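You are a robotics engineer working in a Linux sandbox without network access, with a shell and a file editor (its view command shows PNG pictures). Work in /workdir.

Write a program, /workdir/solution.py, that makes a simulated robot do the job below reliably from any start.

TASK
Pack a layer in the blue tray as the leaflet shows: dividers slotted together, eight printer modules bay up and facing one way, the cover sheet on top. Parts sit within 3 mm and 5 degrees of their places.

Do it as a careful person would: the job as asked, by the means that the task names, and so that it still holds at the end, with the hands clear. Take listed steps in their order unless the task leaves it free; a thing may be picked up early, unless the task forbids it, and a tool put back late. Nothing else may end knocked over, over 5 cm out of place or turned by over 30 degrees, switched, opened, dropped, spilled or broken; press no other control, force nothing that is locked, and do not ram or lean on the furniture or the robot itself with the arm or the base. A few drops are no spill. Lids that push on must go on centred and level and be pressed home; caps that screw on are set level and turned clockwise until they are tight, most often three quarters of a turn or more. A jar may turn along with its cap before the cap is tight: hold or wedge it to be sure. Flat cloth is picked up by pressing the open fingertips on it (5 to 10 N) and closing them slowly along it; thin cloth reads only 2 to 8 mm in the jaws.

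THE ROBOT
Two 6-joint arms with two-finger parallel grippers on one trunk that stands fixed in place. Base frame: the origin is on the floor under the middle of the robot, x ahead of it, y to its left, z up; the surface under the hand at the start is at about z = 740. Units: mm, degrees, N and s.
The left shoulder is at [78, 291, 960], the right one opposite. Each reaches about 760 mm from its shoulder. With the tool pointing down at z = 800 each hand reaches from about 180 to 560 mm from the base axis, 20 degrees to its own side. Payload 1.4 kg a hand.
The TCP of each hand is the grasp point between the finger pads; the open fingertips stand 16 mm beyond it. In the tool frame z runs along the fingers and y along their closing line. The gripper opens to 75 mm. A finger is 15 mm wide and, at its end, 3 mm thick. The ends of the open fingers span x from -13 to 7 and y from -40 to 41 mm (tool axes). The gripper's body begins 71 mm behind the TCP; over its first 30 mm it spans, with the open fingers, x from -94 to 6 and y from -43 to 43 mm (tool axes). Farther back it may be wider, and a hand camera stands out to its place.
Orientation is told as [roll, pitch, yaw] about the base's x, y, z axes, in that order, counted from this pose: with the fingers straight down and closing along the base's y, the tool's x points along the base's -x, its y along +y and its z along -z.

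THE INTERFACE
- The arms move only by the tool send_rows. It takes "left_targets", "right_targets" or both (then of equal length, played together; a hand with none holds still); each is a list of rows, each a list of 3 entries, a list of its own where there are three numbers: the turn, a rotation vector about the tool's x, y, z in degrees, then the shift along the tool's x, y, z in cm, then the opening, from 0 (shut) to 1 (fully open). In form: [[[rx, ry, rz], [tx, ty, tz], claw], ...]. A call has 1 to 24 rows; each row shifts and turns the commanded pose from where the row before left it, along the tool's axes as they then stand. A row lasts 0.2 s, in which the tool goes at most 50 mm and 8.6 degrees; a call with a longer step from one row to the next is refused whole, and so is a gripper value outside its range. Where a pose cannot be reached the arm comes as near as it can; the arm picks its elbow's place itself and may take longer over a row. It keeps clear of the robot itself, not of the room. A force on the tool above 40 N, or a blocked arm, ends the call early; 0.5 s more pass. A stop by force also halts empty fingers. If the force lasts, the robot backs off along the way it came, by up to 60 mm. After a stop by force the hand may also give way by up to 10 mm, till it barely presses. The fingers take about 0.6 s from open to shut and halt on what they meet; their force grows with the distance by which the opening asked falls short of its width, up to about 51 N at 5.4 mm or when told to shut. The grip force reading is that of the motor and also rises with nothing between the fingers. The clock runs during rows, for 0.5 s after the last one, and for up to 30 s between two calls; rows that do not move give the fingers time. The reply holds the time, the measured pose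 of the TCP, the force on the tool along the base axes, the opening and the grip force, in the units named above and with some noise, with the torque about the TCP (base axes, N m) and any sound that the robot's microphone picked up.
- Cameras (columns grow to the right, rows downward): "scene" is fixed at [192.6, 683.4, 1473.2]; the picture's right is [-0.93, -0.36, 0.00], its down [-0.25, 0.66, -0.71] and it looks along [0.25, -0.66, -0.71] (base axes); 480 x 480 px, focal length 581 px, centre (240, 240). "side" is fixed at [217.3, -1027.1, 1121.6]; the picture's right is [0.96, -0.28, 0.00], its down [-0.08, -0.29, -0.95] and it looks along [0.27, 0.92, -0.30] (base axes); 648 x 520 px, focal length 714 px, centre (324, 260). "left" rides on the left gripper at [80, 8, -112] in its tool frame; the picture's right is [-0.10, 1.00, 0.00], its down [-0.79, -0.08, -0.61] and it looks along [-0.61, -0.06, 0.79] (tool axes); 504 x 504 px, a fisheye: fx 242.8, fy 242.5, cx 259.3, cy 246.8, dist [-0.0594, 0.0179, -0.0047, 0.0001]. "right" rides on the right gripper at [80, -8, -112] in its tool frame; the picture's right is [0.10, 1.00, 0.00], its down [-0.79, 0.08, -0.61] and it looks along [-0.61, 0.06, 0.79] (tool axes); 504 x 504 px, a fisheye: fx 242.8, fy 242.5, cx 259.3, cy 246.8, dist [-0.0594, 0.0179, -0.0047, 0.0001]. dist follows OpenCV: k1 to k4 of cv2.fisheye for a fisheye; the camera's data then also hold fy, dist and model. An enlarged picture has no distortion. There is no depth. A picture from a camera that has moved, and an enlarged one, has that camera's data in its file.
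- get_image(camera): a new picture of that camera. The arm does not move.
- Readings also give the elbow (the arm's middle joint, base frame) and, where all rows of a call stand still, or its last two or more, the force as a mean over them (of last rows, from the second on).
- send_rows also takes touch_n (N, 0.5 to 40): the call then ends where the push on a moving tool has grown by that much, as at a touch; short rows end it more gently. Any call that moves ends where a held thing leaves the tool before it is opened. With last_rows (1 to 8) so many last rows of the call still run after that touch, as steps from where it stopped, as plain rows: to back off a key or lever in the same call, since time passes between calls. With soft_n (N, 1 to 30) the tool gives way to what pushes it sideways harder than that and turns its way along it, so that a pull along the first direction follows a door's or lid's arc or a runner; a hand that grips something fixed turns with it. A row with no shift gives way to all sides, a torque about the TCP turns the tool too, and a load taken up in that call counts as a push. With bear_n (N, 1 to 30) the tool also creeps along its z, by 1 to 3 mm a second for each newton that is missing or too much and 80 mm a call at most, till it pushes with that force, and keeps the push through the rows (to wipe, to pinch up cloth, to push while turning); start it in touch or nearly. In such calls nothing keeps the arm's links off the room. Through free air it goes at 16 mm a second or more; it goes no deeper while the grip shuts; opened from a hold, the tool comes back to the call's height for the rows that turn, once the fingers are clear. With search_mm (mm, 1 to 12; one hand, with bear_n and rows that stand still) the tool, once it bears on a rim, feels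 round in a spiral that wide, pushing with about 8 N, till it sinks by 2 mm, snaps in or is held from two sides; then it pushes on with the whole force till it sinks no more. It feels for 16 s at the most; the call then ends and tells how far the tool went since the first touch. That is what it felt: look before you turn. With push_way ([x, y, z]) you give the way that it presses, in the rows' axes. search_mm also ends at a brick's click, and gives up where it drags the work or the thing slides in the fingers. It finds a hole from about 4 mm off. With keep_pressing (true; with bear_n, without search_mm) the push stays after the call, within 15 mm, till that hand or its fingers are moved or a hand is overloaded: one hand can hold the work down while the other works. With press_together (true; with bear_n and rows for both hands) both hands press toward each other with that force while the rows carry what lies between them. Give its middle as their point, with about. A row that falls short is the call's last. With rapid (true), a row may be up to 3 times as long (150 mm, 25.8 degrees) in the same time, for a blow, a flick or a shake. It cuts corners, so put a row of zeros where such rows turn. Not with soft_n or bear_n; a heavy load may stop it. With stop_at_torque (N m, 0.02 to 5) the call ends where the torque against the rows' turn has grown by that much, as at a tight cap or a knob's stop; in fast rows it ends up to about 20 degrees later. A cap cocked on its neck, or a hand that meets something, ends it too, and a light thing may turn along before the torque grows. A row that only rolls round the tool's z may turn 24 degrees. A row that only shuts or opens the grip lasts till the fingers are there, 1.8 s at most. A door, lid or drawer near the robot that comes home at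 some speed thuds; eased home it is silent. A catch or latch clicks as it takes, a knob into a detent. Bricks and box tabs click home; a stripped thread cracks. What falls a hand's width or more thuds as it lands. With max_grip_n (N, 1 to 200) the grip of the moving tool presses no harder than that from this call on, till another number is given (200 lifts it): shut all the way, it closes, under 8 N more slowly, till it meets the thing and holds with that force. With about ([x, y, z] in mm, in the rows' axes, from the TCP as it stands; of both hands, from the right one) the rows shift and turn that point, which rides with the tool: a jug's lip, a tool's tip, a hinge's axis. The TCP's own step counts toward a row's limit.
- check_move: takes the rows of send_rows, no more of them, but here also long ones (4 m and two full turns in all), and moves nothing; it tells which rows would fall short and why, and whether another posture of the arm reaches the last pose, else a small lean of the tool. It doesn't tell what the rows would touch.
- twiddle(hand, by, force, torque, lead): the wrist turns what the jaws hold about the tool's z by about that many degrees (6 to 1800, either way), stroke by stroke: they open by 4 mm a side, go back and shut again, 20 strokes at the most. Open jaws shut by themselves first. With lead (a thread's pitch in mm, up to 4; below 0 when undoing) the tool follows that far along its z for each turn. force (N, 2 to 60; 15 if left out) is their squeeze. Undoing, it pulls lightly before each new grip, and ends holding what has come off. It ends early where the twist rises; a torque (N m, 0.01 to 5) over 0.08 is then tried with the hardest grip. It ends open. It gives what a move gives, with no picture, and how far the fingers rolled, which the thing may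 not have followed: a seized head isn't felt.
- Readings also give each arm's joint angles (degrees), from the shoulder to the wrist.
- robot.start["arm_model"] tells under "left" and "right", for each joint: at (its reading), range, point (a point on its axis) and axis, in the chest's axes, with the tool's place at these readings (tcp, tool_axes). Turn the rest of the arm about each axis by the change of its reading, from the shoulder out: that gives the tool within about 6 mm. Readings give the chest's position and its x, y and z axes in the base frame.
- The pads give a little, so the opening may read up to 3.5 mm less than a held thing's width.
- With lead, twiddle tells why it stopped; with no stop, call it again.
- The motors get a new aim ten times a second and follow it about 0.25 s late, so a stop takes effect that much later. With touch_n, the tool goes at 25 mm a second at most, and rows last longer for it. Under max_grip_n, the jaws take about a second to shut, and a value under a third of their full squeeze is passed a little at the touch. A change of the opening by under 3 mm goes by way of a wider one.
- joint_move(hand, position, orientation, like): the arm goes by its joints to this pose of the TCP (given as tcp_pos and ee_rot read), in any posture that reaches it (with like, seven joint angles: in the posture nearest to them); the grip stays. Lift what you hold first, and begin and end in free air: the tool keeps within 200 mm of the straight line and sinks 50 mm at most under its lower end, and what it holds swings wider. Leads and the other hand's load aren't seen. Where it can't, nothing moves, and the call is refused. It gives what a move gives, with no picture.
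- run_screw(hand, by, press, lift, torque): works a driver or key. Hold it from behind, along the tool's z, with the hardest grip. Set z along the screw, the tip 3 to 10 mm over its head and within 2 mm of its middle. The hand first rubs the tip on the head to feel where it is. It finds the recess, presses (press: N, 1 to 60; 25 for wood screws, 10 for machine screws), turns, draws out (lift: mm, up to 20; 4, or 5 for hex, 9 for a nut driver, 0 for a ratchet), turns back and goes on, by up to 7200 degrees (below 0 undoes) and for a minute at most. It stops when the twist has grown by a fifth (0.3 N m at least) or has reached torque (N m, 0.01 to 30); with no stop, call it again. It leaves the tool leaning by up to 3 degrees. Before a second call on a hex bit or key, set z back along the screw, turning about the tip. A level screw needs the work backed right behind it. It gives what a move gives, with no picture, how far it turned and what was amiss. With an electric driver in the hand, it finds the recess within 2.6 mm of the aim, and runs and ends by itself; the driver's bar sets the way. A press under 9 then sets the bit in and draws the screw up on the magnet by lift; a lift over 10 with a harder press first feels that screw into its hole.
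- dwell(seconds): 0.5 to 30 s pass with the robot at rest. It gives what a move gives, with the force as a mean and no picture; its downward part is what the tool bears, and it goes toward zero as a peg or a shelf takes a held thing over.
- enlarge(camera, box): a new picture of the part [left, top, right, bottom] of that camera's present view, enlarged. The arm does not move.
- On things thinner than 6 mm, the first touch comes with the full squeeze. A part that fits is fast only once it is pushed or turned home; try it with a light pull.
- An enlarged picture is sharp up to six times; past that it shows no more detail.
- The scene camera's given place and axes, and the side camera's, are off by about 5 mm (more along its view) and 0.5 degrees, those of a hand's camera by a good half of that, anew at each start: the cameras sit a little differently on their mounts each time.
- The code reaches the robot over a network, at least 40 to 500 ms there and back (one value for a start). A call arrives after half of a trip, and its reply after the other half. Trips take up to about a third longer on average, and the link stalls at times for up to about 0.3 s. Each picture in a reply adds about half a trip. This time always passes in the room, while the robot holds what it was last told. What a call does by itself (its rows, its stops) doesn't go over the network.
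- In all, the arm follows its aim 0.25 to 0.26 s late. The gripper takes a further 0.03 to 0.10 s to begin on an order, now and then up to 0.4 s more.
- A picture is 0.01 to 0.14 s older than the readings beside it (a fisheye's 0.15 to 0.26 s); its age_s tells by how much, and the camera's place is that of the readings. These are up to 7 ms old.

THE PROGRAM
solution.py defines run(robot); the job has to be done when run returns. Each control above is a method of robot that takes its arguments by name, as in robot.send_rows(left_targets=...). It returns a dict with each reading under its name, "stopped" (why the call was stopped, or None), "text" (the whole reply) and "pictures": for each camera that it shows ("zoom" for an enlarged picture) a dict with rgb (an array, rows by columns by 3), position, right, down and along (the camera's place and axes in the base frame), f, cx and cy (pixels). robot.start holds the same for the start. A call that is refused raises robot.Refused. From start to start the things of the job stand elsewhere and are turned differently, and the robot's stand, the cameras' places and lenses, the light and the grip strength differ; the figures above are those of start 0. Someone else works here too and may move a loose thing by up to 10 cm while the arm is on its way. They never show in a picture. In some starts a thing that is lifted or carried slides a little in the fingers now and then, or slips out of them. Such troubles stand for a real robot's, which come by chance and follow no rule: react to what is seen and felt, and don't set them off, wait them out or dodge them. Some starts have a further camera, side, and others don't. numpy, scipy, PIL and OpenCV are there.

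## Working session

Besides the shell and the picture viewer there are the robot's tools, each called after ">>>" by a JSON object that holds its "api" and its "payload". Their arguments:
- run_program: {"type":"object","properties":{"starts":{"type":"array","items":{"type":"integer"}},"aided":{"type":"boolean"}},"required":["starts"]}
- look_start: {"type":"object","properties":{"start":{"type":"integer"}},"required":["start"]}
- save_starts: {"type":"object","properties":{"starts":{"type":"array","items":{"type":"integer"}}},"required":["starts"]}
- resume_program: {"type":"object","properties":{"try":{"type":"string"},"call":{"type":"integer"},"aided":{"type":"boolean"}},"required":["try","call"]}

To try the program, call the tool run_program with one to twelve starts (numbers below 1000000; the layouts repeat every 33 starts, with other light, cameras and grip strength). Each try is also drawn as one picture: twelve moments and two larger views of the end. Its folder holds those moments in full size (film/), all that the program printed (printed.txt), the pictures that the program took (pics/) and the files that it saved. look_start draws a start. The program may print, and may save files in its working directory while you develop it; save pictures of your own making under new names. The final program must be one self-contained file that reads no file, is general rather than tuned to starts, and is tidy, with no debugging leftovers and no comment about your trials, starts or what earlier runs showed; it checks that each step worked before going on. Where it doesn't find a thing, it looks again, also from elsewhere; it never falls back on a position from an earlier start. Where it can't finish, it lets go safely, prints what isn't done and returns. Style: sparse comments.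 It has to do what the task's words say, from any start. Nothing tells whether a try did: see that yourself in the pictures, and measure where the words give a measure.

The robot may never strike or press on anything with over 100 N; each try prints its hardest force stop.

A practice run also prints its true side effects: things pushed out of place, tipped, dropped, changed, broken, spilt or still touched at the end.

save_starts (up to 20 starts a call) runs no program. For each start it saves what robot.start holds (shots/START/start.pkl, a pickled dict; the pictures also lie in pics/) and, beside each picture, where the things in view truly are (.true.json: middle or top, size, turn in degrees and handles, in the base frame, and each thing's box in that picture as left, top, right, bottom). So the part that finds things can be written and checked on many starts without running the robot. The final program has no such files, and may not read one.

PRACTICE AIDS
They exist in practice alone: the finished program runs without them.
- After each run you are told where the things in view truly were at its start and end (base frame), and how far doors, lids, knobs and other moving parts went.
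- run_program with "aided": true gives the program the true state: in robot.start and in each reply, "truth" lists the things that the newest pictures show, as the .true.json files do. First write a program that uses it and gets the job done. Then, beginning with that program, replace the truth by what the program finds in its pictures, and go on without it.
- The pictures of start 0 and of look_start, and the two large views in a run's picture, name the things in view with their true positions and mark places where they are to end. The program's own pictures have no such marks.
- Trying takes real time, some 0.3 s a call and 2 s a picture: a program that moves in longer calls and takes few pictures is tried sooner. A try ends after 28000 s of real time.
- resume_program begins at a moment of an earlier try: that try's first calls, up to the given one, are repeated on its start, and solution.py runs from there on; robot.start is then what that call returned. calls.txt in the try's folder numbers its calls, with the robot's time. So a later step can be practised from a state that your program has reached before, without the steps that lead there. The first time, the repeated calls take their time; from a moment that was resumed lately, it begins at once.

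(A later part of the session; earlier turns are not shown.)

```bash
cd /workdir; cat dev/vis.py dev/shapes.py dev/find.py
```

```text
from kin import *  # dev
from log import *  # dev

NONE, BLUE, DARK, TAN, WHITE, MIXED, LIT = range(7)
MAT = np.array([61.0, 120.0, 133.0])


class View:
    """A picture with its lens model and the body that stands for its camera."""

    def __init__(self, pic, camera, mat=None):
        self.pic = pic  # dev
        self.camera = camera
        self.rgb = np.asarray(pic["rgb"], np.float32)
        self.f = np.array([pic["f"], pic.get("fy", pic["f"])], float)
        self.c = np.array([pic["cx"], pic["cy"]], float) - 0.5
        self.k = np.asarray(pic["dist"], float) if "dist" in pic else None
        self.size = np.array(self.rgb.shape[1::-1])
        self.soft = cv2.GaussianBlur(self.rgb, (0, 0), 0.7)
        pixels = self.soft[::4, ::4].reshape(-1, 3)
        r, g, b = pixels.T
        on_mat = (g > 1.6 * r) & (g > 50) & (b < 1.3 * g)
        self.mat = np.median(pixels[on_mat], 0) if mat is None and on_mat.sum() > 150 else mat
        if self.mat is None:
            self.mat = MAT

    def _bend(self, t):
        return t * (1 + t ** 2 * (self.k[0] + t ** 2 * (self.k[1] + t ** 2 * (self.k[2] + t ** 2 * self.k[3]))))

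    def project(self, X):
        if self.k is None:
            return self.c + self.f * X[..., :2] / np.maximum(X[..., 2:], 1e-3)
        r = np.maximum(np.hypot(X[..., 0], X[..., 1]), 1e-9)
        t = np.minimum(np.arctan2(r, X[..., 2]), 1.6)
        return self.c + self.f * X[..., :2] * (self._bend(t) / r)[..., None]

    def pixels(self, points):
        return self.project(apply(inv(self.camera.world), points))

    def rays(self, uv):
        p = (np.asarray(uv, float) - self.c) / self.f
        r = np.maximum(np.hypot(p[..., 0], p[..., 1]), 1e-9)
        t = np.arctan(r)
        if self.k is not None:
            t = r.copy()
            for _ in range(6):
                t = np.minimum(t + r - self._bend(t), 1.6)
        return np.concatenate([p * (np.sin(t) / r)[..., None], np.cos(t)[..., None]], -1)

    def inside(self, uv, pad=2.0):
        ok = np.all((uv > pad) & (uv < self.size - 1 - pad), -1)
        if self.k is not None:
            ok &= np.hypot(uv[..., 0] - self.c[0], uv[..., 1] - self.c[1]) < 250 - pad
        return ok

    def sample(self, uv, image=None):
        image = self.soft if image is None else image
        m = uv.astype(np.float32)
        return cv2.remap(image, m[..., 0], m[..., 1], cv2.INTER_LINEAR, borderMode=cv2.BORDER_REPLICATE)


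class Shape:
    """A union of convex parts, with points along their edges; masks tell which of these show in light and in shade."""

    def __init__(self, parts, spacing):
        hulls, points = [], []
        for vertices, material in parts:
            hull = ConvexHull(vertices)
            hulls.append(np.unique(hull.equations.round(5) + 0.0, axis=0))
            for i, (tri, near) in enumerate(zip(hull.simplices, hull.neighbors)):
                for k in range(3):
                    n1, n2 = hull.equations[i, :3], hull.equations[near[k], :3]
                    a, b = hull.points[np.delete(tri, k)]
                    length = np.linalg.norm(b - a)
                    if near[k] < i or n1 @ n2 > 0.99999 or length < 0.45 * spacing:
                        continue
                    count = max(5 if material == WHITE else 1, round(length / spacing))
                    for s in (np.arange(count) + 0.5) / count:
                        points.append(np.r_[a + s * (b - a), (b - a) / length, n1, n2, material])
        self.planes = np.tile([0, 0, 0, -1.0], (len(hulls), max(map(len, hulls)), 1))
        for i, h in enumerate(hulls):
            self.planes[i, :len(h)] = h
        self.materials = np.array([m for _, m in parts])
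        self.parts = [v for v, _ in parts]
        self.bounds = box(*zip(np.vstack(self.parts).min(0), np.vstack(self.parts).max(0)))
        self.radius = np.linalg.norm(self.bounds[-1] - self.bounds[0]) / 2
        self.middles = np.array([(v.min(0) + v.max(0)) / 2 for v, _ in parts])
        self.radii = np.array([np.linalg.norm(v - m, axis=1).max() for (v, _), m in zip(parts, self.middles)])
        e = np.array(points)
        e = e[self.distance(e[:, :3]) > -0.05]
        self.point, self.tangent, self.n1, self.n2, self.material = e[:, :3], e[:, 3:6], e[:, 6:9], e[:, 9:12], e[:, 12]
        self.in_light = self.in_shade = np.ones(len(e), bool)
        self.rim = ~self.in_light

    def distance(self, X):
        """A lower bound of the distance to the shape; negative inside."""
        return (np.einsum("pfk,nk->npf", self.planes[..., :3], X) + self.planes[..., 3]).max(2).min(1)

    def cast(self, origin, dirs):
        """Range and material of the first hit along each unit ray."""
        depth, material = np.full(len(dirs), np.inf), np.zeros(len(dirs), int)
        to = self.middles - origin
        ray, part = np.nonzero((to ** 2).sum(1) - (dirs @ to.T) ** 2 < self.radii ** 2)
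        if len(ray):
            slope = np.einsum("nfk,nk->nf", self.planes[part, :, :3], dirs[ray]) + 1e-12
            t = -(self.planes[..., :3] @ origin + self.planes[..., 3])[part] / slope
            enter = np.where(slope < 0, t, 0).max(1)
            hit = np.nonzero(enter < np.where(slope > 0, t, np.inf).min(1))[0]
            hit = hit[np.argsort(-enter[hit])]
            depth[ray[hit]], material[ray[hit]] = enter[hit], self.materials[part[hit]]
        return depth, material


class Body:
    """A shape at a pose, in the base frame or on the body that carries it."""

    def __init__(self, shape, pose, on=None):
        self.shape, self.pose, self.on = shape, pose.copy(), on
        self.seen, self.shares, self.shaded = 0, np.zeros(3), False
        self.cov = np.eye(6) * 1e6

    @property
    def world(self):
        return self.pose if self.on is None else self.on.world @ self.pose

    @property
    def corners(self):
        return apply(self.world, self.shape.bounds)

    @property
    def spread(self):
        return np.sqrt(np.diag(self.cov))

    @property
    def score(self):
        """The share of its edges that matched, in the worse of its two level directions."""
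        return float(self.shares[:2].min())

    def lineage(self):
        return [self] + ([] if self.on is None else self.on.lineage())

    def put_on(self, carrier):
        self.pose = self.world if carrier is None else inv(carrier.world) @ self.world
        self.on = carrier


def cast_all(placed, dirs):
    depth, material = np.full(len(dirs), np.inf), np.zeros(len(dirs), int)
    for shape, T in placed:
        middle = apply(T, shape.bounds.mean(0))
        i = np.nonzero(middle @ middle - np.maximum(dirs @ middle, 0) ** 2 < shape.radius ** 2)[0]
        if len(i):
            d, m = shape.cast(-T[:3, :3].T @ T[:3, 3], dirs[i] @ T[:3, :3])
            nearer = d < depth[i]
            depth[i[nearer]], material[i[nearer]] = d[nearer], m[nearer]
    return depth, material


def outline(view, body, placed, limit=450):
    """Edge points of a body that show between two materials, or as a lit rim."""
    shape, T = body.shape, inv(view.camera.world) @ body.world
    look = shape.point - inv(T)[:3, 3]
    faces = -np.array([(look * n).sum(1) for n in (shape.n1, shape.n2)]) / np.linalg.norm(look, axis=1)
    (f1, f2), rim = faces > 0, shape.rim & (faces.min(0) > 0.12)
    X = apply(T, shape.point)
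    uv = view.project(X)
    shows = ((f1 ^ f2) | (f1 & (shape.material == WHITE)) | rim) & (shape.in_shade if body.shaded else shape.in_light)
    i = np.nonzero(shows & view.inside(uv, 5) & (X[:, 2] > 5))[0]
    X, uv, rim = X[i], uv[i], rim[i]
    along = view.project(X + 0.1 * shape.tangent[i] @ T[:3, :3].T) - uv
    speed = np.linalg.norm(along, axis=1) + 1e-9
    normal = along[:, ::-1] * [1, -1] / speed[:, None]
    reach = np.linalg.norm(X, axis=1)
    steps = np.array([-2.2, -0.5, 0.0, 0.5, 2.2])
    depth, material = cast_all(placed, view.rays(uv[:, None] + steps[:, None] * normal[:, None]).reshape(-1, 3))
    depth, material = depth.reshape(-1, 5), material.reshape(-1, 5)
    a, b = material[:, 1], material[:, 3]
    ok = ((a != b) ^ rim) & (a == material[:, 0]) & (b == material[:, 4]) & (np.maximum(a, b) != MIXED)
    ok &= (depth[:, 2] > reach - 1.0) & (speed > 0.02 * view.f[0] / reach)
    ok &= (a == shape.material[i]) | (b == shape.material[i])
    keep = np.nonzero(ok)[0]
    if len(keep) > limit:
        keep = keep[np.linspace(0, len(keep) - 1, limit).astype(int)]
    upward = ((view.project(X + T[:3, 2]) - uv) * normal).sum(1) > 0
    normal = normal * np.where(np.where(rim, upward, b > a), 1, -1)[:, None]
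    return shape.point[i[keep]], uv[keep], normal[keep], np.where(rim, LIT, np.maximum(a, b))[keep], reach[keep]


def match_edges(view, uv, normal, kind, radius):
    """Offset along each normal of the best edge into the leading material, whether there is one, and its weight."""
    step = 0.5 if radius.max() < 8 else 1.0
    inward = round(2 / step)
    half = int(min(radius.max(), 60) / step) + 1
    offsets = np.arange(-half - 1, half + inward + 1) * step
    at = uv[:, None] + offsets[None, :, None] * normal[:, None]
    side = (normal[:, ::-1] * [1, -1])[:, None]
    rgb = sum(view.sample(at + s * side) for s in (-1.5, 0, 1.5)) * (MAT / view.mat / 3) + 1
    r, g, b, low, high = rgb[..., 0], rgb[..., 1], rgb[..., 2], rgb.min(2), rgb.max(2)
    which = [kind[:, None] == k for k in (WHITE, TAN, DARK, LIT)]
    level = np.select(which, [low, r - b, 0.9 * low - 1.6 * high, g], 2.5 * (b - 1.11 * g))
    belongs = np.select(which[:3], [ramp(low / high, 0.6, 0.75), ramp(r / b, 0.85, 1.1), ramp(low - high, -60, -35)],
                        ramp(b / g, 1.15, 1.22))
    rise = np.gradient(level, step, axis=1) * view.inside(at, 1)
    size = 2 * half + 1
    left, mid, right = rise[:, :size], rise[:, 1:size + 1], rise[:, 2:size + 2]
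    offsets = offsets[1:size + 1]
    far = np.abs(offsets) / radius[:, None]
    merit = np.minimum(mid, 30) * belongs[:, 1 + inward:]
    merit = np.where((mid >= left) & (mid > right) & (merit > 3) & (far <= 1), merit * (1 - 0.6 * far), 0)
    n, j = np.arange(len(uv)), merit.argmax(1)
    curve = np.minimum(left[n, j] - 2 * mid[n, j] + right[n, j], -1e-6)
    shift = offsets[j] + step * np.clip(0.5 * (left[n, j] - right[n, j]) / curve, -1, 1)
    return shift, merit[n, j] > 0, np.clip(mid[n, j] / 12, 0, 1)


def pixel_jacobian(view, T, points, normal):
    """Pixels of a body's points, and their change along the normals per twist of the body."""
    X = apply(T, points)
    uv = view.project(X)
    grad = np.stack([((view.project(X + 0.01 * e) - uv) * normal).sum(1) * 100 for e in np.eye(3)], 1) @ T[:3, :3]
    return uv, np.c_[grad, np.radians(np.cross(points, grad))]


def fit(views, bodies, measured, free, radii):
    """Moves the free bodies (body: sigma) till the edges of the measured ones match; search radii in mm."""
    slot = {b: slice(6 * i, 6 * i + 6) for i, b in enumerate(free)}
    start = {b: b.pose.copy() for b in free}
    prior = np.concatenate([1 / np.maximum(sigma, 1e-4) ** 2 for sigma in free.values()])
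    for radius in radii:
        found = []
        for view in views:
            to_camera = inv(view.camera.world)
            placed = [(b.shape, to_camera @ b.world) for b in bodies]
            for b in measured:
                points, uv, normal, kind, reach = outline(view, b, placed)
                if len(points):
                    span = np.maximum(radius * view.f[0] / reach, 2.0)
                    shift, ok, weight = match_edges(view, uv, normal, kind, span)
                    found.append((b, view, points, uv + shift[:, None] * normal, normal, weight * ok, span, reach))
        for step in range(3):
            H = np.diag(prior)
            g = -prior * np.concatenate([untwist(inv(start[b]) @ b.pose) for b in free])
            tally = {b: np.zeros((2, 3)) for b in measured}
            for b, view, points, edge, normal, weight, span, reach in found:
                uv, own = pixel_jacobian(view, inv(view.camera.world) @ b.world, points, normal)
                J = np.zeros((len(points), len(prior)))
                for sign, line in ((1, b.lineage()), (-1, view.camera.lineage())):
                    for carrier in line:
                        if carrier in free:
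                            J[:, slot[carrier]] += sign * own @ adjoint(inv(b.world) @ carrier.world)
                e = ((edge - uv) * normal).sum(1)
                w = weight / (np.maximum(0.45, span / (3 + 2 * step)) ** 2 + e ** 2) / 6
                H += (J.T * w) @ J
                g += J.T @ (w * e)
                owner = b.on if b.on in measured and b not in free else b
                across = (own[:, :3] @ (inv(b.world) @ owner.world)[:3, :3]) ** 2
                across /= across.sum(1, keepdims=True)
                close = (weight > 0) & (np.abs(e) < np.maximum(1.0, 0.6 * view.f[0] / reach))
                tally[owner] += [across[close].sum(0), across.sum(0)]
            delta = np.linalg.solve(H, g)
            for b in free:
                b.pose = b.pose @ twist(delta[slot[b]])
    cov = np.linalg.inv(H)
    for b in free:
        b.cov = cov[slot[b], slot[b]]
    for b, (matched, seen) in tally.items():
        b.seen, b.shares = round(seen.sum()), (matched + 1) / (seen + 2)
from vis import *  # dev

TABLE = 740.0


def prism(axis, span, polygon):
    return np.array([np.insert(np.array(p, float), axis, s) for p in polygon for s in span])


def circle(a, b, r, n=10):
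    return [(a + r * math.cos(t), b + r * math.sin(t)) for t in np.arange(n) * 2 * math.pi / n]


def tray_shape():
    """It is measured by its rim, and by its foot when the cover shades the rim."""
    section = np.array([(2.8, 0), (0.82, 0.82), (0, 2.8), (0, 20.8), (0.35, 21.65), (1.2, 22), (1.8, 22), (2.65, 21.65), (3, 20.8), (3, 0)])
    parts = [(box((-162.5, 162.5), (-68.5, 68.5), (0.5, 4)), BLUE)]
    for s in (-1, 1):
        parts.append((prism(0, (-164.5, 164.5), [(s * (71.5 - d), z) for d, z in section]), BLUE))
        parts.append((prism(1, (-70.5, 70.5), [(s * (165.5 - d), z) for d, z in section]), BLUE))
    shape = Shape(parts, 4.0)
    x, y, z = np.abs(shape.point.T)
    shape.in_light, shape.in_shade, shape.rim = z > 20, z < 4, (np.abs(z - 20.8) < 0.1) & ((x > 165.4) | (y > 71.4))
    return shape


def finger_shape(sign):
    levels = ((16, -7.1, 0, 2.9), (-10.5, -29.8, 0.8, 6.8), (-32, -50, 2.3, 14.1), (-60, -94, 1.5, 25), (-72, -94, 1.5, 25))
    rings = [box((back, 5.3), (sign * inner, sign * (inner + thick)), (z,)) for z, back, inner, thick in levels]
    return Shape([(np.vstack(rings[i:i + 2]), DARK if i < 2 else MIXED) for i in range(4)], 1.5)


def module_shape():
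    """x runs from the gears to the lever, y toward the print head, z out of the bay."""
    plate = ([(9, -16), (-14.7, -16), (-23.7, -11.3), (-29.7, -0.3), (-29.8, 10.6), (-10, 12.2), (11.5, 12.2), (11.5, -7.3)],
             [(11.5, -7.3), (26.3, -5.1), (26.5, 12.7), (23.1, 15.7), (9.1, 15.7), (6.3, 12.2)],
             [(-29.8, 10.6), (-24.8, 15.7), (-12.8, 15.7), (-10, 12.2)])
    bay = [(-28.9, 10.8), (-28.6, 0.6), (-26, -5.6), (-22.6, -10.1), (-18.3, -13), (-13.6, -14.7), (8.4, -14.9), (10.5, 10.5)]
    boxes = [((-32, 32), (8, 24.7), (-7, 10.5), DARK), ((-27.7, 27.7), (20.6, 24.5), (10, 14.6), DARK),
             ((-27.7, 27.7), (20.6, 25.5), (14.6, 14.8), WHITE), ((-27.7, 27.7), (24.5, 25.5), (10, 14.8), WHITE),
             ((32.8, 35.7), (13.3, 21.8), (9.3, 15), WHITE), ((-35.9, -31), (-2.2, 4.9), (-1.3, 9.6), DARK),
             ((-7.5, 3), (22, 27.5), (-2.5, 7), MIXED), ((-20.5, -14), (22, 30), (0, 7), MIXED), ((13, 24), (22, 27), (-0.5, 6), MIXED),
             ((-36, -32), (-12.5, -4.7), (-2.6, 7.9), MIXED), ((32, 36), (-16.2, 8.4), (-8.4, 5.4), MIXED),
             ((-35, 31), (12, 25), (-9.5, -6), MIXED)]
    for s in (-1, 1):
        boxes += [((31 * s, 35.9 * s), (-21.8, -12.1), (3, 10.5), DARK), ((31 * s, 35.8 * s), (14.2, 23.9), (-3.2, 7.6), DARK),
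                  ((28.8 * s, 30.9 * s), (11, 25.2), (11, 15), MIXED)]
    parts = [(prism(0, (31.1 * s, 32.8 * s), p), DARK) for p in plate for s in (-1, 1)] + [(prism(0, (-32, 32), bay), DARK)]
    parts += [(prism(0, (-37, -32), circle(*gear, 6)), MIXED) for gear in ((12.7, 9.9, 3.5), (19.9, 2.1, 4.8))]
    shape = Shape(parts + [(box(x, y, z), material) for x, y, z, material in boxes], 2.5)
    shape.in_shade = shape.material == WHITE
    return shape


def divider_shape(length, slots, up, gap=1.9, flare=1.6):
    """x along the strip, z up from its middle; the slots open upward or downward."""
    half = length / 2
    parts = [(box((-half, half), (-1.5, 1.5), (0, -11 * up)), TAN)]
    for a, b in zip([None] + slots, slots + [None]):
        left = [(-half, 0), (-half, 11)] if a is None else [(a + gap, 0), (a + gap, 8), (a + gap + flare, 11)]
        right = [(half, 0), (half, 11)] if b is None else [(b - gap, 0), (b - gap, 8), (b - gap - flare, 11)]
        parts.append((prism(1, (-1.5, 1.5), [(x, z * up) for x, z in left + right]), TAN))
    return Shape(parts, 2.0)


def cover_shape(hole=14.0, apart=24.0):
    """x along the sheet, the origin in its middle."""
    parts = [(box((-170, 170), (hole * s, 76 * s), (-1.5, 1.5)), TAN) for s in (-1, 1)]
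    parts += [(box(((apart + hole) * s, 170 * s), (-hole, hole), (-1.5, 1.5)), TAN) for s in (-1, 1)]
    parts.append((box((hole - apart, apart - hole), (-hole, hole), (-1.5, 1.5)), TAN))
    for x in (-apart, apart):
        rim = circle(x, 0, hole, 12)
        for a, b in zip(rim, rim[1:] + rim[:1]):
            corner = (x + math.copysign(hole, a[0] + b[0] - 2 * x), math.copysign(hole, a[1] + b[1]))
            parts.append((prism(2, (-1.5, 1.5), [a, b, corner]), TAN))
    return Shape(parts, 4.0)


TRAY, MODULE, COVER = tray_shape(), module_shape(), cover_shape()
LONG, SHORT = divider_shape(324, [-82, 0, 82], 1), divider_shape(136, [0], -1)
RACK = Shape([(box((-60, 60), (-56, 56), (0, 5)), DARK)]
             + [(box((34 * s, 60 * s), (-56, 56), (0, 13)), DARK) for s in (-1, 1)], 4.0)
STAND = Shape([(box((-140, 141), (-405, 405), (777, 851)), MIXED)], 500.0)
FINGERS = {s: finger_shape(s) for s in (-1, 1)}
PALM = Shape([(box((-96, 8), (-50, 50), (-170, -66)), MIXED), (box((-80, -8), (-36, 36), (-300, -170)), MIXED)], 50.0)
NAMES = {id(v): k for k, v in dict(TRAY=TRAY, MODULE=MODULE, COVER=COVER, LONG=LONG, SHORT=SHORT, RACK=RACK, FM=FINGERS[-1], FP=FINGERS[1], PALM=PALM, STAND=STAND).items()}  # dev
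from arm import *  # dev


def overhead(view, riders, centre, reach, z, cell):
    """Colour classes on a level grid at height z, and the base position of the grid's first cell."""
    steps = np.arange(-reach, reach + 1e-6, cell)
    X = np.stack(np.broadcast_arrays(centre[0] + steps[None], centre[1] + steps[:, None], z), -1)
    uv = view.pixels(X)
    hidden = np.zeros(view.rgb.shape[:2], np.uint8)
    for body in riders:
        for part in body.shape.parts:
            spots = np.concatenate([(part[:, None] * s + part[None] * (1 - s)).reshape(-1, 3) for s in (0.25, 0.5)])
            spots = np.clip(view.pixels(apply(body.world, spots)), -3000, 3000)
            cv2.fillConvexPoly(hidden, cv2.convexHull(spots.astype(np.int32)), 1)
    valid = view.inside(uv) & (view.sample(uv, cv2.dilate(hidden, np.ones((7, 7), np.uint8))) == 0)
    rgb = view.sample(uv, view.rgb) * (MAT / view.mat) + 1
    r, g, b = cv2.GaussianBlur(rgb, (0, 0), 0.6).transpose(2, 0, 1)
    blue = ramp(b / g, 1.18, 1.26) * ramp(b / r, 1.35, 1.5) * ramp(b, 40, 70)
    tan = ramp(r / b, 1.1, 1.35) * ramp(r, 45, 75) * ramp(b / g, 0.35, 0.5)
    mat = ramp(g / r, 1.25, 1.5) * ramp(g, 30, 55) * (1 - blue)
    dark = (1 - mat) * (1 - blue) * (1 - tan) * ramp(-g, -150, -95)
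    size = 2 * round(6 / cell) + 1
    ridge = cv2.morphologyEx(rgb.min(2).astype(np.float32), cv2.MORPH_TOPHAT, np.ones((size, size), np.uint8))
    white = ramp(ridge, 15, 80) * (1 - tan)
    maps = dict(blue=blue, tan=tan, mat=mat, dark=dark, white=white, seen=valid)
    return {k: (m * valid).astype(np.float32) for k, m in maps.items()}, X[0, 0]


def band(x, y, near, far):
    return [(-x, x, y + near, y + far), (-x, x, -y - far, -y - near), (x + near, x + far, -y, y), (-x - far, -x - near, -y, y)]


# How things look from above: height of the origin under the top, grid cell, step and period of yaw,
# and (colour, weight, rectangles) terms.
PATTERNS = {
    TRAY: (22, 3.0, 3, 180, [("blue", 1, [(-165, 165, -71, 71)]), ("mat", -1, [(-165, 165, -71, 71)]),
                             ("blue", -0.7, band(165, 71, 3, 30)), ("mat", 0.3, band(165, 71, 3, 30))]),
    COVER: (1.5, 3.0, 3, 180, [("tan", 1.2, [(-170, 170, -76, 76)]), ("tan", -0.8, band(170, 76, 3, 22)),
                               ("tan", -0.4, [(-33, -15, -9, 9), (15, 33, -9, 9)])]),
    LONG: (11, 2.0, 1.5, 180, [("tan", 1.2, [(-162, 162, -2.5, 2.5)]), ("tan", -1, band(162, 3, 3, 22))]),
    SHORT: (11, 2.0, 3, 180, [("tan", 1.2, [(-68, 68, -2.5, 2.5)]), ("tan", -0.7, band(68, 3, 3, 22)),
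                              ("tan", -0.6, [(-90, -74, -3, 3), (74, 90, -3, 3)])]),
    RACK: (13, 2.0, 3, 180, [("dark", 1, [(-60, 60, -56, 56)]), ("dark", -0.8, band(60, 56, 3, 16)),
                             ("tan", 0.5, [(-60, 60, y - 5, y + 5) for y in (-45, -15, 15, 45)])]),
    MODULE: (14, 1.5, 7.5, 360, [("white", 0.8, [(-28, 28, 20.5, 25.5)]), ("white", -0.5, [(-28, 28, -24, 9)]),
                                 ("dark", 0.6, [(-32, 32, -28, 11)]), ("dark", -0.3, band(36, 30, 2, 12))]),
}


def locate(view, riders, shape, top, centre, reach, count=1, apart=40.0):
    """The likeliest level poses of a shape near a place, as (merit, pose), for a given height of its top."""
    drop, cell, step, period, terms = PATTERNS[shape]
    half = math.ceil(max(math.hypot(max(-r[0], r[1]), max(-r[2], r[3])) for _, _, rects in terms for r in rects) / cell)
    maps, corner = overhead(view, riders, centre, cell * (half + round(reach / cell)), top, cell)
    gy, gx = np.mgrid[-half:half + 1, -half:half + 1] * cell
    best = angle = None
    for yaw in np.arange(0, period, step):
        c, s = math.cos(math.radians(yaw)), math.sin(math.radians(yaw))
        x, y = c * gx + s * gy, c * gy - s * gx
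        kernels = {}
        for colour, weight, rects in terms:
            mask = sum((x >= r[0]) & (x <= r[1]) & (y >= r[2]) & (y <= r[3]) for r in rects)
            kernels[colour] = kernels.get(colour, 0) + weight * mask / mask.sum()
        merit = sum(cv2.matchTemplate(maps[k], v.astype(np.float32), cv2.TM_CCORR) for k, v in kernels.items())
        if best is None:
            best, angle = merit, np.zeros_like(merit)
        angle[merit > best] = yaw
        best = np.maximum(best, merit)
    found = []
    for _ in range(count):
        j, i = np.unravel_index(best.argmax(), best.shape)
        found.append((float(best[j, i]), frame(corner + [(i + half) * cell, (j + half) * cell, -drop], rz(angle[j, i]))))
        cv2.circle(best, (int(i), int(j)), round(apart / cell), -1.0, -1)
    return found
```

```bash
cd /workdir; cat dev/arm.py dev/eyes.py
```

```text
from shapes import *  # dev

MOUNTS = {"right": frame([80.1, -7.85, -111.0], turn([-30.58, -27.72, 81.08])),
          "left": frame([80.07, 7.82, -110.46], turn([-28.46, -31.36, 91.75]))}
OPENING = 75.0
CLEAR, ARMS_APART = TABLE + 55, 165.0
HULL = np.vstack([box((-7, 6), (-41, 41), (16,)), box((-50, 6), (-52, 52), (-32,)), box((-96, 8), (-50, 50), (-66, -170)),
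                  box((72, 100), (-22, 22), (-134, -106))])
# Per joint, in degrees: its dead band, its least sure step, and the scatter of a step.
FRICTION = np.array([0.36, 0.92, 0.47, 0.66, 0.64, 0.5])
LEAST_STEP = np.array([0.05, 0.1, 0.3, 0.3, 0.05, 0.05])
SCATTER = np.array([0.06, 0.14, 0.18, 0.18, 0.07, 0.07])
# Arm model: joint offsets, sag per N m, backlash, and a twist of the tool.
MODEL_MEAN = np.r_[np.zeros(6), 0, 0.05, 0.05, 0.35, 0, 0, 0.12, 0, 0, 0.04, 0.12, 0.05, np.zeros(6)]
MODEL_SIGMA = np.r_[1, 1.5, 1.5, 1.5, 1.5, 1.5, 1e-3, 0.04, 0.04, 0.3, 0.4, 1e-3, 0.04, 1e-3, 1e-3, 0.04, 0.05, 0.03,
                    0.7, 0.7, 0.7, 0.3, 0.3, 0.3]


class Trouble(Exception):
    """A step did not work."""


class Floor:
    """A map of where the table is bare, and of how far each spot is from large things that the job does not know."""
    middle, reach, cell = np.array([500.0, 50.0]), 550, 5.0

    def __init__(self):
        size = round(2 * self.reach / self.cell) + 1
        self.bare, self.seen = np.zeros((2, size, size), np.uint8)
        self.headroom = np.full((size, size), 99.0)

    def index(self, points):
        index = np.round((points[..., :2] - self.middle + self.reach) / self.cell).astype(int)
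        return tuple(np.clip(index, 0, len(self.bare) - 1).T[::-1])

    def cramps(self, points, height):
        """Whether any of the points is over such a thing at less than this height."""
        return bool((self.headroom[self.index(points[points[:, 2] < TABLE + height])] < 8).any())


def overreach(step):
    """How far past its dead band a joint is aimed when it moves by a step: it creeps a little before that."""
    step = np.clip(step, 0.02, 50)
    return step + 0.15 * np.log(-np.expm1(-step / 0.15))


def gauge(spot, tolerance, slant=(0, 0)):
    """Turns a twist of the tool into errors at a spot, in tolerances; a shift along the slant counts as height."""
    shear = np.eye(6)
    shear[:2, 2] = np.negative(slant)
    return shear @ adjoint(inv(spot)) / np.array(tolerance, float)[:, None]


def gravity_torque(side, q):
    shoulder, elbow, joint4, wrist, T = chain(side, q)
    masses = np.array([1.47, 0.98, 0.47, 0.4, 0.65])
    centres = np.array([(shoulder + elbow) / 2, (elbow + joint4) / 2, wrist, wrist, apply(T, [-38, 0, -90])])
    axes = jacobian(side, q)[3:].T
    torque = np.zeros(6)
    for j, point in enumerate((shoulder, elbow, joint4, wrist)):
        lever = masses[j:] @ (centres[j:] - point)
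        torque[j + 1] = 9.81e-3 * (lever[0] * axes[j + 1, 1] - lever[1] * axes[j + 1, 0])
    return torque


class Arm:
    """One arm, driven in joint space with its friction and its calibration allowed for."""

    def __init__(self, robot, side, floor):
        self.robot, self.side, self.floor = robot, side, floor
        self.model, self.drift = MODEL_MEAN.copy(), np.eye(4)
        self.play, self.bias, self.friction = np.zeros(6), np.zeros(6), FRICTION.copy()
        self.q = read_joints(side, robot.start)
        self.aim, self.claw, self.synced = self.q.copy(), 1.0, False
        self.hand = Body(PALM, np.eye(4))
        self.camera = Body(None, MOUNTS[side], self.hand)
        self.fingers = [Body(FINGERS[s], np.eye(4), self.hand) for s in (-1, 1)]
        self.lens = View(robot.start["pictures"][side], self.camera)
        self.held = self.taken_at = self.taken_from = self.partner = None
        self.take(robot.start)

    @property
    def pose(self):
        return self.hand.pose

    @property
    def riders(self):
        return [self.hand] + self.fingers + ([self.held] if self.held else [])

    def take(self, reply):
        q = read_joints(self.side, reply)
        self.play = np.clip(self.play + (q - self.q) / 0.13, -1, 1)
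        self.q, self.width, self.swaying = q, float(reply[self.side + "_width"]), True
        self.reply = reply  # dev
        for s, finger in zip((-1, 1), self.fingers):
            finger.pose = frame([0, s * self.width / 2, 0])
        self.correct(self.drift)

    def correct(self, drift):
        """Sets the local correction between the arm's model and where the camera finds the hand."""
        self.drift = drift
        self.hand.pose = drift @ self.tool(self.q, self.play)

    def settle(self):
        """Keeps the hand where a fit has put it."""
        self.drift = self.pose @ inv(self.tool(self.q, self.play))

    def slack(self, q, play):
        """The true joint angles less the read ones are this matrix times the model."""
        torque = gravity_torque(self.side, q)
        flank = np.clip(play - torque / 0.08, -1, 1)
        return np.hstack([np.eye(6), np.diag(torque), -np.diag(flank), np.zeros((6, 6))])

    def tool(self, q, play):
        return fk(self.side, q + self.slack(q, play) @ self.model) @ twist(self.model[18:])

    def joints(self, T, room=0.0):
        """The joint readings at which the tool is at T; None where it is out of reach."""
        true = ik(self.side, inv(self.drift) @ T @ inv(twist(self.model[18:])))
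        if true is None:
            return None
        play = np.clip(self.play + (true - self.q - self.slack(self.q, self.play) @ self.model) / 0.3, -1, 1)
        q = true - self.slack(true, play) @ self.model
        return q if margin(q) > room and stand_gap(self.side, fk(self.side, q)) > 3 + room else None

    def gap(self, path):
        other = skeleton(self.partner.side, self.partner.q)
        return min(apart(skeleton(self.side, q), other) for q in path)

    def hull(self, T):
        return apply(T, HULL if self.held is None else np.vstack([HULL, apply(self.held.pose, self.held.shape.bounds)]))

    def lowest(self, T):
        return float(self.hull(T)[:, 2].min())

    def sync(self):
        """Makes the commanded pose known, by commanding the present one."""
        T = fk(self.side, self.q)
        angles = Rotation.from_matrix(T[:3, :3] @ DOWN).as_euler("xyz", degrees=True)
        self.aim = self.q.copy()
        self.take(self.robot.joint_move(hand=self.side, position=T[:3, 3].tolist(), orientation=angles.tolist()))
        self.synced = True

    def send(self, aims, give=9.0):
        """Plays joint aims as rows; raises Trouble if the arm is stopped, or a joint falls short by more than give."""
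        rows, last = [], self.aim
        for q in aims:
            for parts in range(1, 40):
                frames = [fk(self.side, last + (q - last) * i / parts) for i in range(parts + 1)]
                steps = [untwist(inv(a) @ b) for a, b in zip(frames, frames[1:])]
                if all(np.linalg.norm(s[:3]) < 49 and np.linalg.norm(s[3:]) < 8.5 for s in steps):
                    break
            rows += [[s[3:].tolist(), (s[:3] / 10).tolist(), self.claw] for s in steps]
            last = q
        self.aim = last.copy()
        for i in range(0, len(rows), 24):
            reply = self.robot.send_rows(**{self.side + "_targets": rows[i:i + 24]})
            self.take(reply)
            if reply["stopped"]:
                note("STOPPED", reply["text"])  # dev
                self.aim, self.synced = self.q.copy(), False
                raise Trouble(f"the {self.side} arm was stopped: {reply['stopped']}")
        astray = np.linalg.norm(untwist(inv(fk(self.side, self.aim)) @ fk(self.side, self.q)))
        if np.abs(self.q - self.aim).max() > give and astray > 3 * give:
            note("FAR", self.q - self.aim, reply["text"])  # dev
            self.synced = False
            raise Trouble(f"the {self.side} arm fell short")

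    def follow(self, path, free=True):
        """Leads each joint along the path by its friction; at rest the aims sit amid the dead bands."""
        aims, start, last, way, run = [], self.q, self.q, np.zeros(6), np.zeros(6)
        for q in path:
            step, lead = q - last, self.friction.copy()
            lead[1] *= 0.25 + gravity_torque(self.side, q)[1] / 11
            heading = np.where(np.abs(step) > 0.04, np.sign(step), way)
            run, way = np.where(heading == way, run, 0) + step * heading, heading
            if not aims and np.abs(step).max() < 3:
                aims.append(last + self.bias + 0.7 * lead * way)
            aims.append(q + self.bias + way * (lead + overreach(run) - np.clip(run, 0.02, 50)))
            last = q
        self.send(aims + [aims[-1], last + self.bias], 4.5 if free else 9.0)
        self.play = np.where(run > 0.3, way, self.play)
        self.correct(self.drift)
        trace(self.side, len(path), free, start, last, self.q, way, self.bias, self.friction)  # dev
        if free:
            run = np.minimum(run, 5)
            short = np.clip(overreach(run) - overreach(run + (self.q - last) * way), -0.6, 0.6) * np.abs(way)
            creep = (self.q - start) * (way == 0)
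            creep = np.clip(creep - np.clip(creep, -0.06, 0.06), -0.3, 0.3)
            self.bias = np.clip(self.bias + 0.33 * short * way - 1.2 * creep, -0.9, 0.9)
            self.friction = np.clip(self.friction + 0.15 * short - 0.3 * np.abs(creep), 0.5 * FRICTION, 1.7 * FRICTION)

    def line(self, *goals, step=12.0, free=True):
        """Moves the tool along straight lines."""
        path, last = [], self.pose
        for T in goals:
            d = untwist(inv(last) @ T)
            n = math.ceil(max(np.linalg.norm(d[:3]) / step, np.linalg.norm(d[3:]) / min(7, step / 2), 1e-6))
            path += [self.joints(between(last, T, (i + 1) / n)) for i in range(n)]
            last = T
        if any(q is None for q in path):
            raise Trouble(f"a place is out of the {self.side} arm's reach")
        self.follow(path, free)

    def response(self):
        """The tool's twist per degree of each joint."""
        return np.kron(np.eye(2), self.pose[:3, :3].T) @ jacobian(self.side, self.q)

    def step(self, step, free=True):
        play = np.where(step == 0, self.play, np.sign(step))
        self.follow([self.q + step + (self.slack(self.q, self.play) - self.slack(self.q, play)) @ self.model], free)

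    def nudge(self, miss, scale, free=True):
        """A small move that makes up what is missing on a gauge, by those joints whose stick and slip matters least."""
        J, best = scale @ self.response(), (np.inf, None)
        for used in itertools.product((False, True), repeat=6):
            used = np.array(used)
            A, step = J[:, used], np.zeros(6)
            step[used] = np.linalg.solve(A.T @ A + 0.05 * np.eye(used.sum()), A.T @ miss)
            step = np.where(used, np.sign(step) * np.maximum(np.abs(step), LEAST_STEP), 0)
            cost = ((miss - J @ step) ** 2).sum() + ((A * SCATTER[used]) ** 2).sum()
            if used.any() and cost < best[0]:
                best = cost, step
        before, q = self.pose, self.q  # dev
        self.step(best[1], free)
        note("      nudge", best[1], "did", self.q - q, "miss", miss, "->", miss - scale @ untwist(inv(before) @ self.pose))  # dev

    def trim(self, T, scale, tries=5, free=True):
        """Brings the tool to T, within the tolerances of a gauge."""
        for _ in range(tries):
            miss = untwist(inv(self.pose) @ T)
            if np.abs(scale @ miss).max() < 1:
                return
            if np.linalg.norm(miss) > 9:
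                self.line(T, free=free)
            else:
                self.nudge(scale @ miss, scale, free)

    def above(self, T, least=40.0):
        """The pose from which the tool comes down to T: clear of all that stands on the table."""
        rise = max(least, CLEAR - self.lowest(T))
        return frame([*(-0.4 * rise * T[:2, 2]), rise]) @ T

    def rise(self):
        rise = CLEAR - self.lowest(self.pose)
        while rise > 3:
            for outward in (0, -0.5, 0.5, -1.5):
                T = frame(rz(self.q[0]) @ [outward * rise, 0, rise]) @ self.pose
                if self.joints(T, 1) is not None:
                    return self.line(T, free=False)
            rise -= 5

    def arc(self, goal, arch):
        """Even steps in joint space to a goal, with the shoulder raised on the way; the tool's poses along them."""
        for count in itertools.count(math.ceil(max(np.abs(goal - self.q).max() / 7, 1e-6))):
            path = [self.q + (goal - self.q) * s - [0, arch * math.sin(math.pi * s), 0, 0, 0, 0] for s in np.linspace(0, 1, count + 1)]
            poses = [fk(self.side, q) for q in path]
            steps = [untwist(inv(a) @ b) for a, b in zip(poses, poses[1:])]
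            if all(np.linalg.norm(s[:3]) < 40 and np.linalg.norm(s[3:]) < 7.5 for s in steps):
                return path[1:], [self.drift @ self.tool(q, self.play) for q in path[1:]]

    def route(self, goal):
        """A way to a goal, arched where it would sink or pass low over tall things."""
        level = min(self.lowest(self.pose), self.lowest(self.drift @ self.tool(goal, self.play)), CLEAR + 20) - 3
        best = np.inf, None
        for arch in range(0, 32, 2):
            path, poses = self.arc(goal, arch)
            sunk = max(level - min(map(self.lowest, poses)), 0)
            cramped = np.mean([self.floor.cramps(self.hull(T), 140) for T in poses])
            cost = 100 * sunk + 50 * cramped + 0.5 * arch + 1000 * (arch > 0 and min(q[1] for q in path) < Q_LOW[1] + 2)
            best = min(best, (cost, path), key=lambda option: option[0])
            if best[0] <= 0.5 * arch + 1:
                break
        note("      route arch", (best[0], arch, cramped)) if arch else None  # dev
        return best[1]

    def travel(self, T, insist=True):
        """Rises clear of the table and goes to the tool pose T, round the stand, with the other arm out of the way."""
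        self.rise()
        if not self.synced:
            self.sync()
        if np.linalg.norm(T[:3, 3] - self.pose[:3, 3]) > 120:
            self.correct(np.eye(4))
        goal = self.joints(T)
        if goal is None:
            raise Trouble(f"a place is out of the {self.side} arm's reach")
        path = self.route(goal)
        if insist and self.gap(path) < ARMS_APART:
            self.partner.park(False)
        if min(stand_gap(self.side, fk(self.side, q)) for q in path) < 2:
            note("detour")  # dev
            self.follow(self.route(np.r_[(self.q[0] + goal[0]) / 2, 25, 85, 70, 0, (self.q[5] + goal[5]) / 2]))
            path = self.route(goal)
        self.follow(path)

    def park(self, insist=True):
        sign = 1 if self.side == "left" else -1
        T = pointing([300, 450 * sign, 970], 25 * sign)
        if np.linalg.norm(self.pose[:3, 3] - T[:3, 3]) > 30:
            self.travel(T, insist)

    def jaws(self, width):
        self.claw = float(np.clip(width / OPENING, 0, 1))
        self.send([self.aim])

    def grasp(self, body, pose):
        """Notes that a body now rides in the fingers at a pose."""
        self.held, self.taken_at, self.taken_from = body, self.pose, body.on
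        body.pose, body.on = pose, self.hand

    def release(self, width, onto=None):
        self.follow([self.q], free=False)
        self.held.put_on(onto)
        self.held = None
        self.jaws(width)

    def put_back(self):
        """Sets what is held down where it was taken."""
        if np.linalg.norm(untwist(inv(self.pose) @ self.taken_at)) > 35:
            self.travel(self.above(self.taken_at))
        self.line(self.taken_at, step=6, free=False)
        self.release(self.width + 14, self.taken_from)
        self.line(lifted(self.pose, 20), step=6, free=False)

    def picture(self, points=None, pad=0.05):
        """The hand camera's whole view, or its enlarged part that holds the points (base frame)."""
        if self.swaying:
            time.sleep(0.45)
            self.swaying = False
        if points is None:
            self.lens = View(self.robot.get_image(camera=self.side)["pictures"][self.side], self.camera)
            return self.lens
        X = apply(inv(self.camera.world), points)
        slopes = np.clip(X[:, :2] / np.maximum(X[:, 2:], 1), -1.3, 1.3)
        middle, half = (slopes.min(0) + slopes.max(0)) / 2, max(np.ptp(slopes, axis=0).max() / 2 + pad, 0.18)
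        uv = np.clip(self.lens.project(np.array([(middle[0] + s * half, middle[1], 1) for s in (-1, 0, 1)])), 6, 497)
        row = (uv[:, 1].min() + uv[:, 1].max()) / 2
        part = [round(v) for v in (uv[0, 0], row - 5, uv[2, 0], row + 5)]
        return View(self.robot.enlarge(camera=self.side, box=part)["pictures"]["zoom"], self.camera, self.lens.mat)


def calibrate(sightings, arms, tray):
    """Fits the arm models and the tray's place to sightings (arm, joints, play, tray in the tool frame, spread)."""
    slots = {arm.side: slice(6 + 24 * i, 30 + 24 * i) for i, arm in enumerate(arms)}
    weight = 1 / np.r_[100, 100, 1e-3, 1e-3, 1e-3, 30, np.tile(MODEL_SIGMA, len(arms))] ** 2
    for step in range(8):
        H = np.diag(weight)
        g = weight * np.concatenate([np.zeros(6)] + [MODEL_MEAN - arm.model for arm in arms])
        misses = []
        for arm, q, play, seen, spread in sightings:
            T, slack = arm.tool(q, play), arm.slack(q, play)
            to_tray = adjoint(inv(seen))
            J = np.zeros((6, len(weight)))
            J[:, :6] = np.eye(6)
            moves = np.kron(np.eye(2), T[:3, :3].T) @ jacobian(arm.side, q + slack @ arm.model) @ slack
            J[:, slots[arm.side]] = -to_tray @ (moves + np.eye(6, 24, 18))
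            e = untwist(inv(tray.pose) @ T @ seen)
            W = np.linalg.inv(spread + to_tray @ np.diag([0.4] * 3 + [0.03] * 3) @ to_tray.T)
            misses.append(math.sqrt(e @ W @ e / 6))
            W /= 1 + (misses[-1] / 2) ** 2 * (step > 1)
            H += J.T @ W @ J
            g += J.T @ W @ e
        delta = np.linalg.solve(H, g)
        tray.pose = tray.pose @ twist(delta[:6])
        for arm in arms:
            arm.model += delta[slots[arm.side]]
    return np.array(misses)
from find import *  # dev

HAND_SIGMA = (1.5, 1.5, 2.0, 0.4, 0.4, 0.3)
WATCHER_SIGMA = (6, 6, 6, 1.5, 1.5, 1.5)
WIDE, NEAR, FINE = (20, 14, 9, 5, 3, 1.8, 1.2), (8, 5, 3, 1.8, 1.2), (3, 1.8, 1.2, 1.2)
TIPS = frame([0, 0, 16])


def flat(shift, yaw):
    """The sigma of a thing that may only slide on the table."""
    return shift, shift, 0, 0, 0, yaw


def facing(T, like):
    """T, turned by half a turn if that brings its y axis nearer to a direction."""
    return T @ frame(R=rz(180 * (T[:2, 1] @ like[:2] < 0)))


def pinch(tip, yaw=0.0, tilt=0.0, lean=0.0):
    """The tool frame that puts the fingertips at a point."""
    return pointing(tip, yaw, tilt, lean) @ inv(TIPS)


def comfort(arm, *poses):
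    """How far the arm stays from its limits at these tool poses; below zero out of reach."""
    room = 90.0
    for T in poses:
        q = arm.joints(T)
        if q is None:
            return -1.0
        room = min(room, margin(q), (q[2] - Q_LOW[2]) / 3, stand_gap(arm.side, fk(arm.side, q)))
    return room


class Scene:
    """The arms, and what is known of the things on the table."""

    def __init__(self, robot):
        self.robot, self.floor = robot, Floor()
        self.left, self.right = self.arms = Arm(robot, "left", self.floor), Arm(robot, "right", self.floor)
        self.left.partner, self.right.partner = self.right, self.left
        self.things, self.stand, self.tray = [], Body(STAND, np.eye(4)), None

    def study(self, views, free, radii=NEAR, tag=""):
        """Fits the free bodies (body: sigma) to the views; these may be hands, whose local correction then follows."""
        parts = [b for arm in self.arms for b in [arm.hand] + arm.fingers]
        measured = [b for b in free if b not in parts]
        measured += [b for b in self.things if b.on in measured and b not in free and b.shape in (LONG, SHORT)]
        bodies = self.things + parts + [self.stand] + [b for b in measured if b not in self.things]
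        before = {b: b.pose.copy() for b in free}  # dev
        fit(views, bodies, measured, {b: np.array(sigma, float) for b, sigma in free.items()}, radii)
        for arm in self.arms:
            arm.settle()
        n = keep(tag, views, bodies, before, {b: np.array(s, float) for b, s in free.items()}, measured, radii, q=[a.q for a in self.arms], width=[a.width for a in self.arms])  # dev
        note(f"look {n} {tag}", *[f"\n      {NAMES[id(b.shape)]} {b.shares}/{b.seen} moved {untwist(inv(before[b]) @ b.pose)} sd {b.spread}" for b in free])  # dev

    def choose(self, views, body, guesses, free, radii, least, enough=0.0, tag=""):
        """Fits from guesses of a body's pose, and keeps the best result if it scores at least so much."""
        before = best = {b: (b.pose, b.shares) for b in free}
        for guess in guesses:
            for b in free:
                b.pose = guess if b is body else before[b][0]
            self.study(views, free, radii, tag)
            if body.score > least and body.seen > 25:
                least, best = body.score, {b: (b.pose, b.shares) for b in free}
                if body.score > enough:
                    break
        for b in free:
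            b.pose, b.shares = best[b]
        for arm in self.arms:
            arm.settle()
        return best is not before

    def search(self, arm, view, shape, top, centre, reach, count=1):
        return locate(view, arm.riders, shape, top, centre, reach, count)

    def relocate(self, arm, body, top, sigma=HAND_SIGMA, least=0.48):
        """Finds a thing that stands level where it was, or near there, in a new picture; tells whether it did."""
        view = arm.picture()

        def guesses():
            yield body.pose
            for _, T in self.search(arm, view, body.shape, top, body.pose[:2, 3], 150, 2):
                yield facing(T, body.pose[:2, 1])
        return self.choose([view], body, guesses(), {body: flat(10, 3), arm.hand: sigma}, WIDE, least, 0.72, "find")

    def look_for(self, arm, body, top, name):
        for shift, azimuth, distance, elevation in ((0, None, 300, 70), (70, 150, 380, 60), (-70, 210, 380, 60)):
            self.vantage(arm, body.pose[:3, 3] + [0, shift, 0], distance, elevation, azimuth)
            if self.relocate(arm, body, top, least=0.55):
                return
        raise Trouble(f"the {name} was not found")

    def vantage(self, arm, target, distance, elevation, azimuth=None, beside=False):
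        """Brings the camera to look at a point, as nearly from the given side as the arm allows."""
        if azimuth is None:
            away = root(arm.side) - target
            azimuth = math.degrees(math.atan2(away[1], away[0]))
        options = itertools.product((0, -30, 40, 80, 130, 200), (0, -8, 8, -16, 16, -30), (0, -10, 10, -20, 20, -35, 35, -50, 50))
        weights = np.array([0.08, 1, 1] if beside else [0.25, 1, 0.5])
        for dd, de, da in sorted(options, key=lambda o: np.linalg.norm(o * weights)):
            eye = target + rz(azimuth + da) @ ry(-elevation - de) @ [distance + dd, 0, 0]
            T = pointing(eye, azimuth + da + 180, 66 - elevation - de) @ frame(-arm.camera.pose[:3, 3])
            q = arm.joints(T, 7)
            if q is not None and arm.lowest(T) > CLEAR and not (beside and arm.gap([q]) < ARMS_APART + 25):
                note("vantage", arm.side, distance + dd, elevation + de, azimuth + da)  # dev
                return arm.travel(T, not beside)
        raise Trouble(f"the {arm.side} arm finds no place to look from")

    def sight_fingers(self, arm):
        """Finds where the camera sits relative to the fingers."""
        arm.picture()
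        view = arm.picture(apply(arm.pose, box((-6, 6), (-44, 44), (-15, 16))))
        fit([view], arm.fingers, arm.fingers, {arm.camera: np.array([3, 3, 3, 0.3, 0.3, 0.3])}, (6, 4, 2.5, 1.5, 0.8, 0.6))
        note("fingers", arm.side, untwist(inv(MOUNTS[arm.side]) @ arm.camera.pose), [f.shares for f in arm.fingers])  # dev

    def viewpoints(self, arm, count):
        """Widely different tool poses from which the arm sees the tray."""
        rng, options = np.random.default_rng(1), []
        x, y = self.tray.pose[:2, 3]
        corners = apply(self.tray.pose, box((-165, 0, 165), (-71, 71), (22,)))
        for _ in range(4000):
            place = [rng.uniform(250, x), y + rng.uniform(-200, 420), rng.uniform(850, 950)]
            T = pointing(place, rng.uniform(-130, 130), rng.uniform(-5, 35), rng.uniform(-25, 25))
            q = ik(arm.side, T)
            if margin(q) > 10 and q[2] > 34 and abs(q[0]) < 62 and stand_gap(arm.side, T) > 25:
                X = apply(inv(T @ arm.camera.pose), corners)
                uv = arm.lens.project(X)
                clear = arm.lens.inside(uv, 25) & (uv[:, 1] < 240) & (np.linalg.norm(X, axis=1) < 530)
                if clear.sum() >= 5:
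                    options.append(q)
        chosen, scale = [arm.q], np.array([1.5, 1, 1, 1, 1, 0.35])
        while options and len(chosen) <= count:
            gaps = [min(np.linalg.norm((q - c) * scale) for c in chosen) for q in options]
            chosen.append(options.pop(int(np.argmax(gaps))))
        tour = [chosen.pop(0)]
        while chosen:
            tour.append(chosen.pop(int(np.argmin([np.abs(q - tour[-1]).max() for q in chosen]))))
        return [fk(arm.side, q) for q in tour[1:]]

    def sight_tray(self, arm, centre, reach):
        """The empty tray as the arm sees it from where it stands; None if unseen."""
        view = arm.picture()
        merit, T = self.search(arm, view, TRAY, TABLE + 22, centre, reach)[0]
        tray = Body(TRAY, facing(T, [1, 0]))
        self.study([view], {tray: (20, 20, 15, 4, 4, 5)}, WIDE, "tray")
        return tray if merit > 0.5 and tray.score > 0.52 and tray.seen > 100 else None

    def calibrate_arms(self):
        """Finds the tray, and fits both arms' models to its looks from many postures."""
        sightings = []
        for arm in self.arms:
            arm.sync()
        for arm, first in ((self.right, pointing([370, -190, 960], 0, 25)), (self.left, pointing([380, 120, 960], -40, 20))):
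            arm.partner.park(False)
            arm.travel(first)
            self.sight_fingers(arm)
            for shift in ((0, 0), (60, 70), (0, -90), (-40, 90)):
                if self.tray is None:
                    arm.travel(frame([*shift, 0]) @ first)
                    self.tray = self.sight_tray(arm, (500, -180), 270)
            if self.tray is None:
                raise Trouble("the tray was not found")
            self.tray.pose = level(self.tray.pose, TABLE)
            for T in self.viewpoints(arm, 7):
                arm.travel(T)
                tray = self.sight_tray(arm, self.tray.pose[:2, 3], 130)
                if tray:
                    sightings.append((arm, arm.q, arm.play, inv(arm.pose) @ tray.pose, tray.cov))
                    misses = calibrate(sightings, self.arms, self.tray)
                    arm.correct(np.eye(4))
            note("calibrated", arm.side, misses, "\n", arm.model, self.tray.pose[:3, 3], yaw_of(self.tray.pose))  # dev
        self.things.append(self.tray)
```

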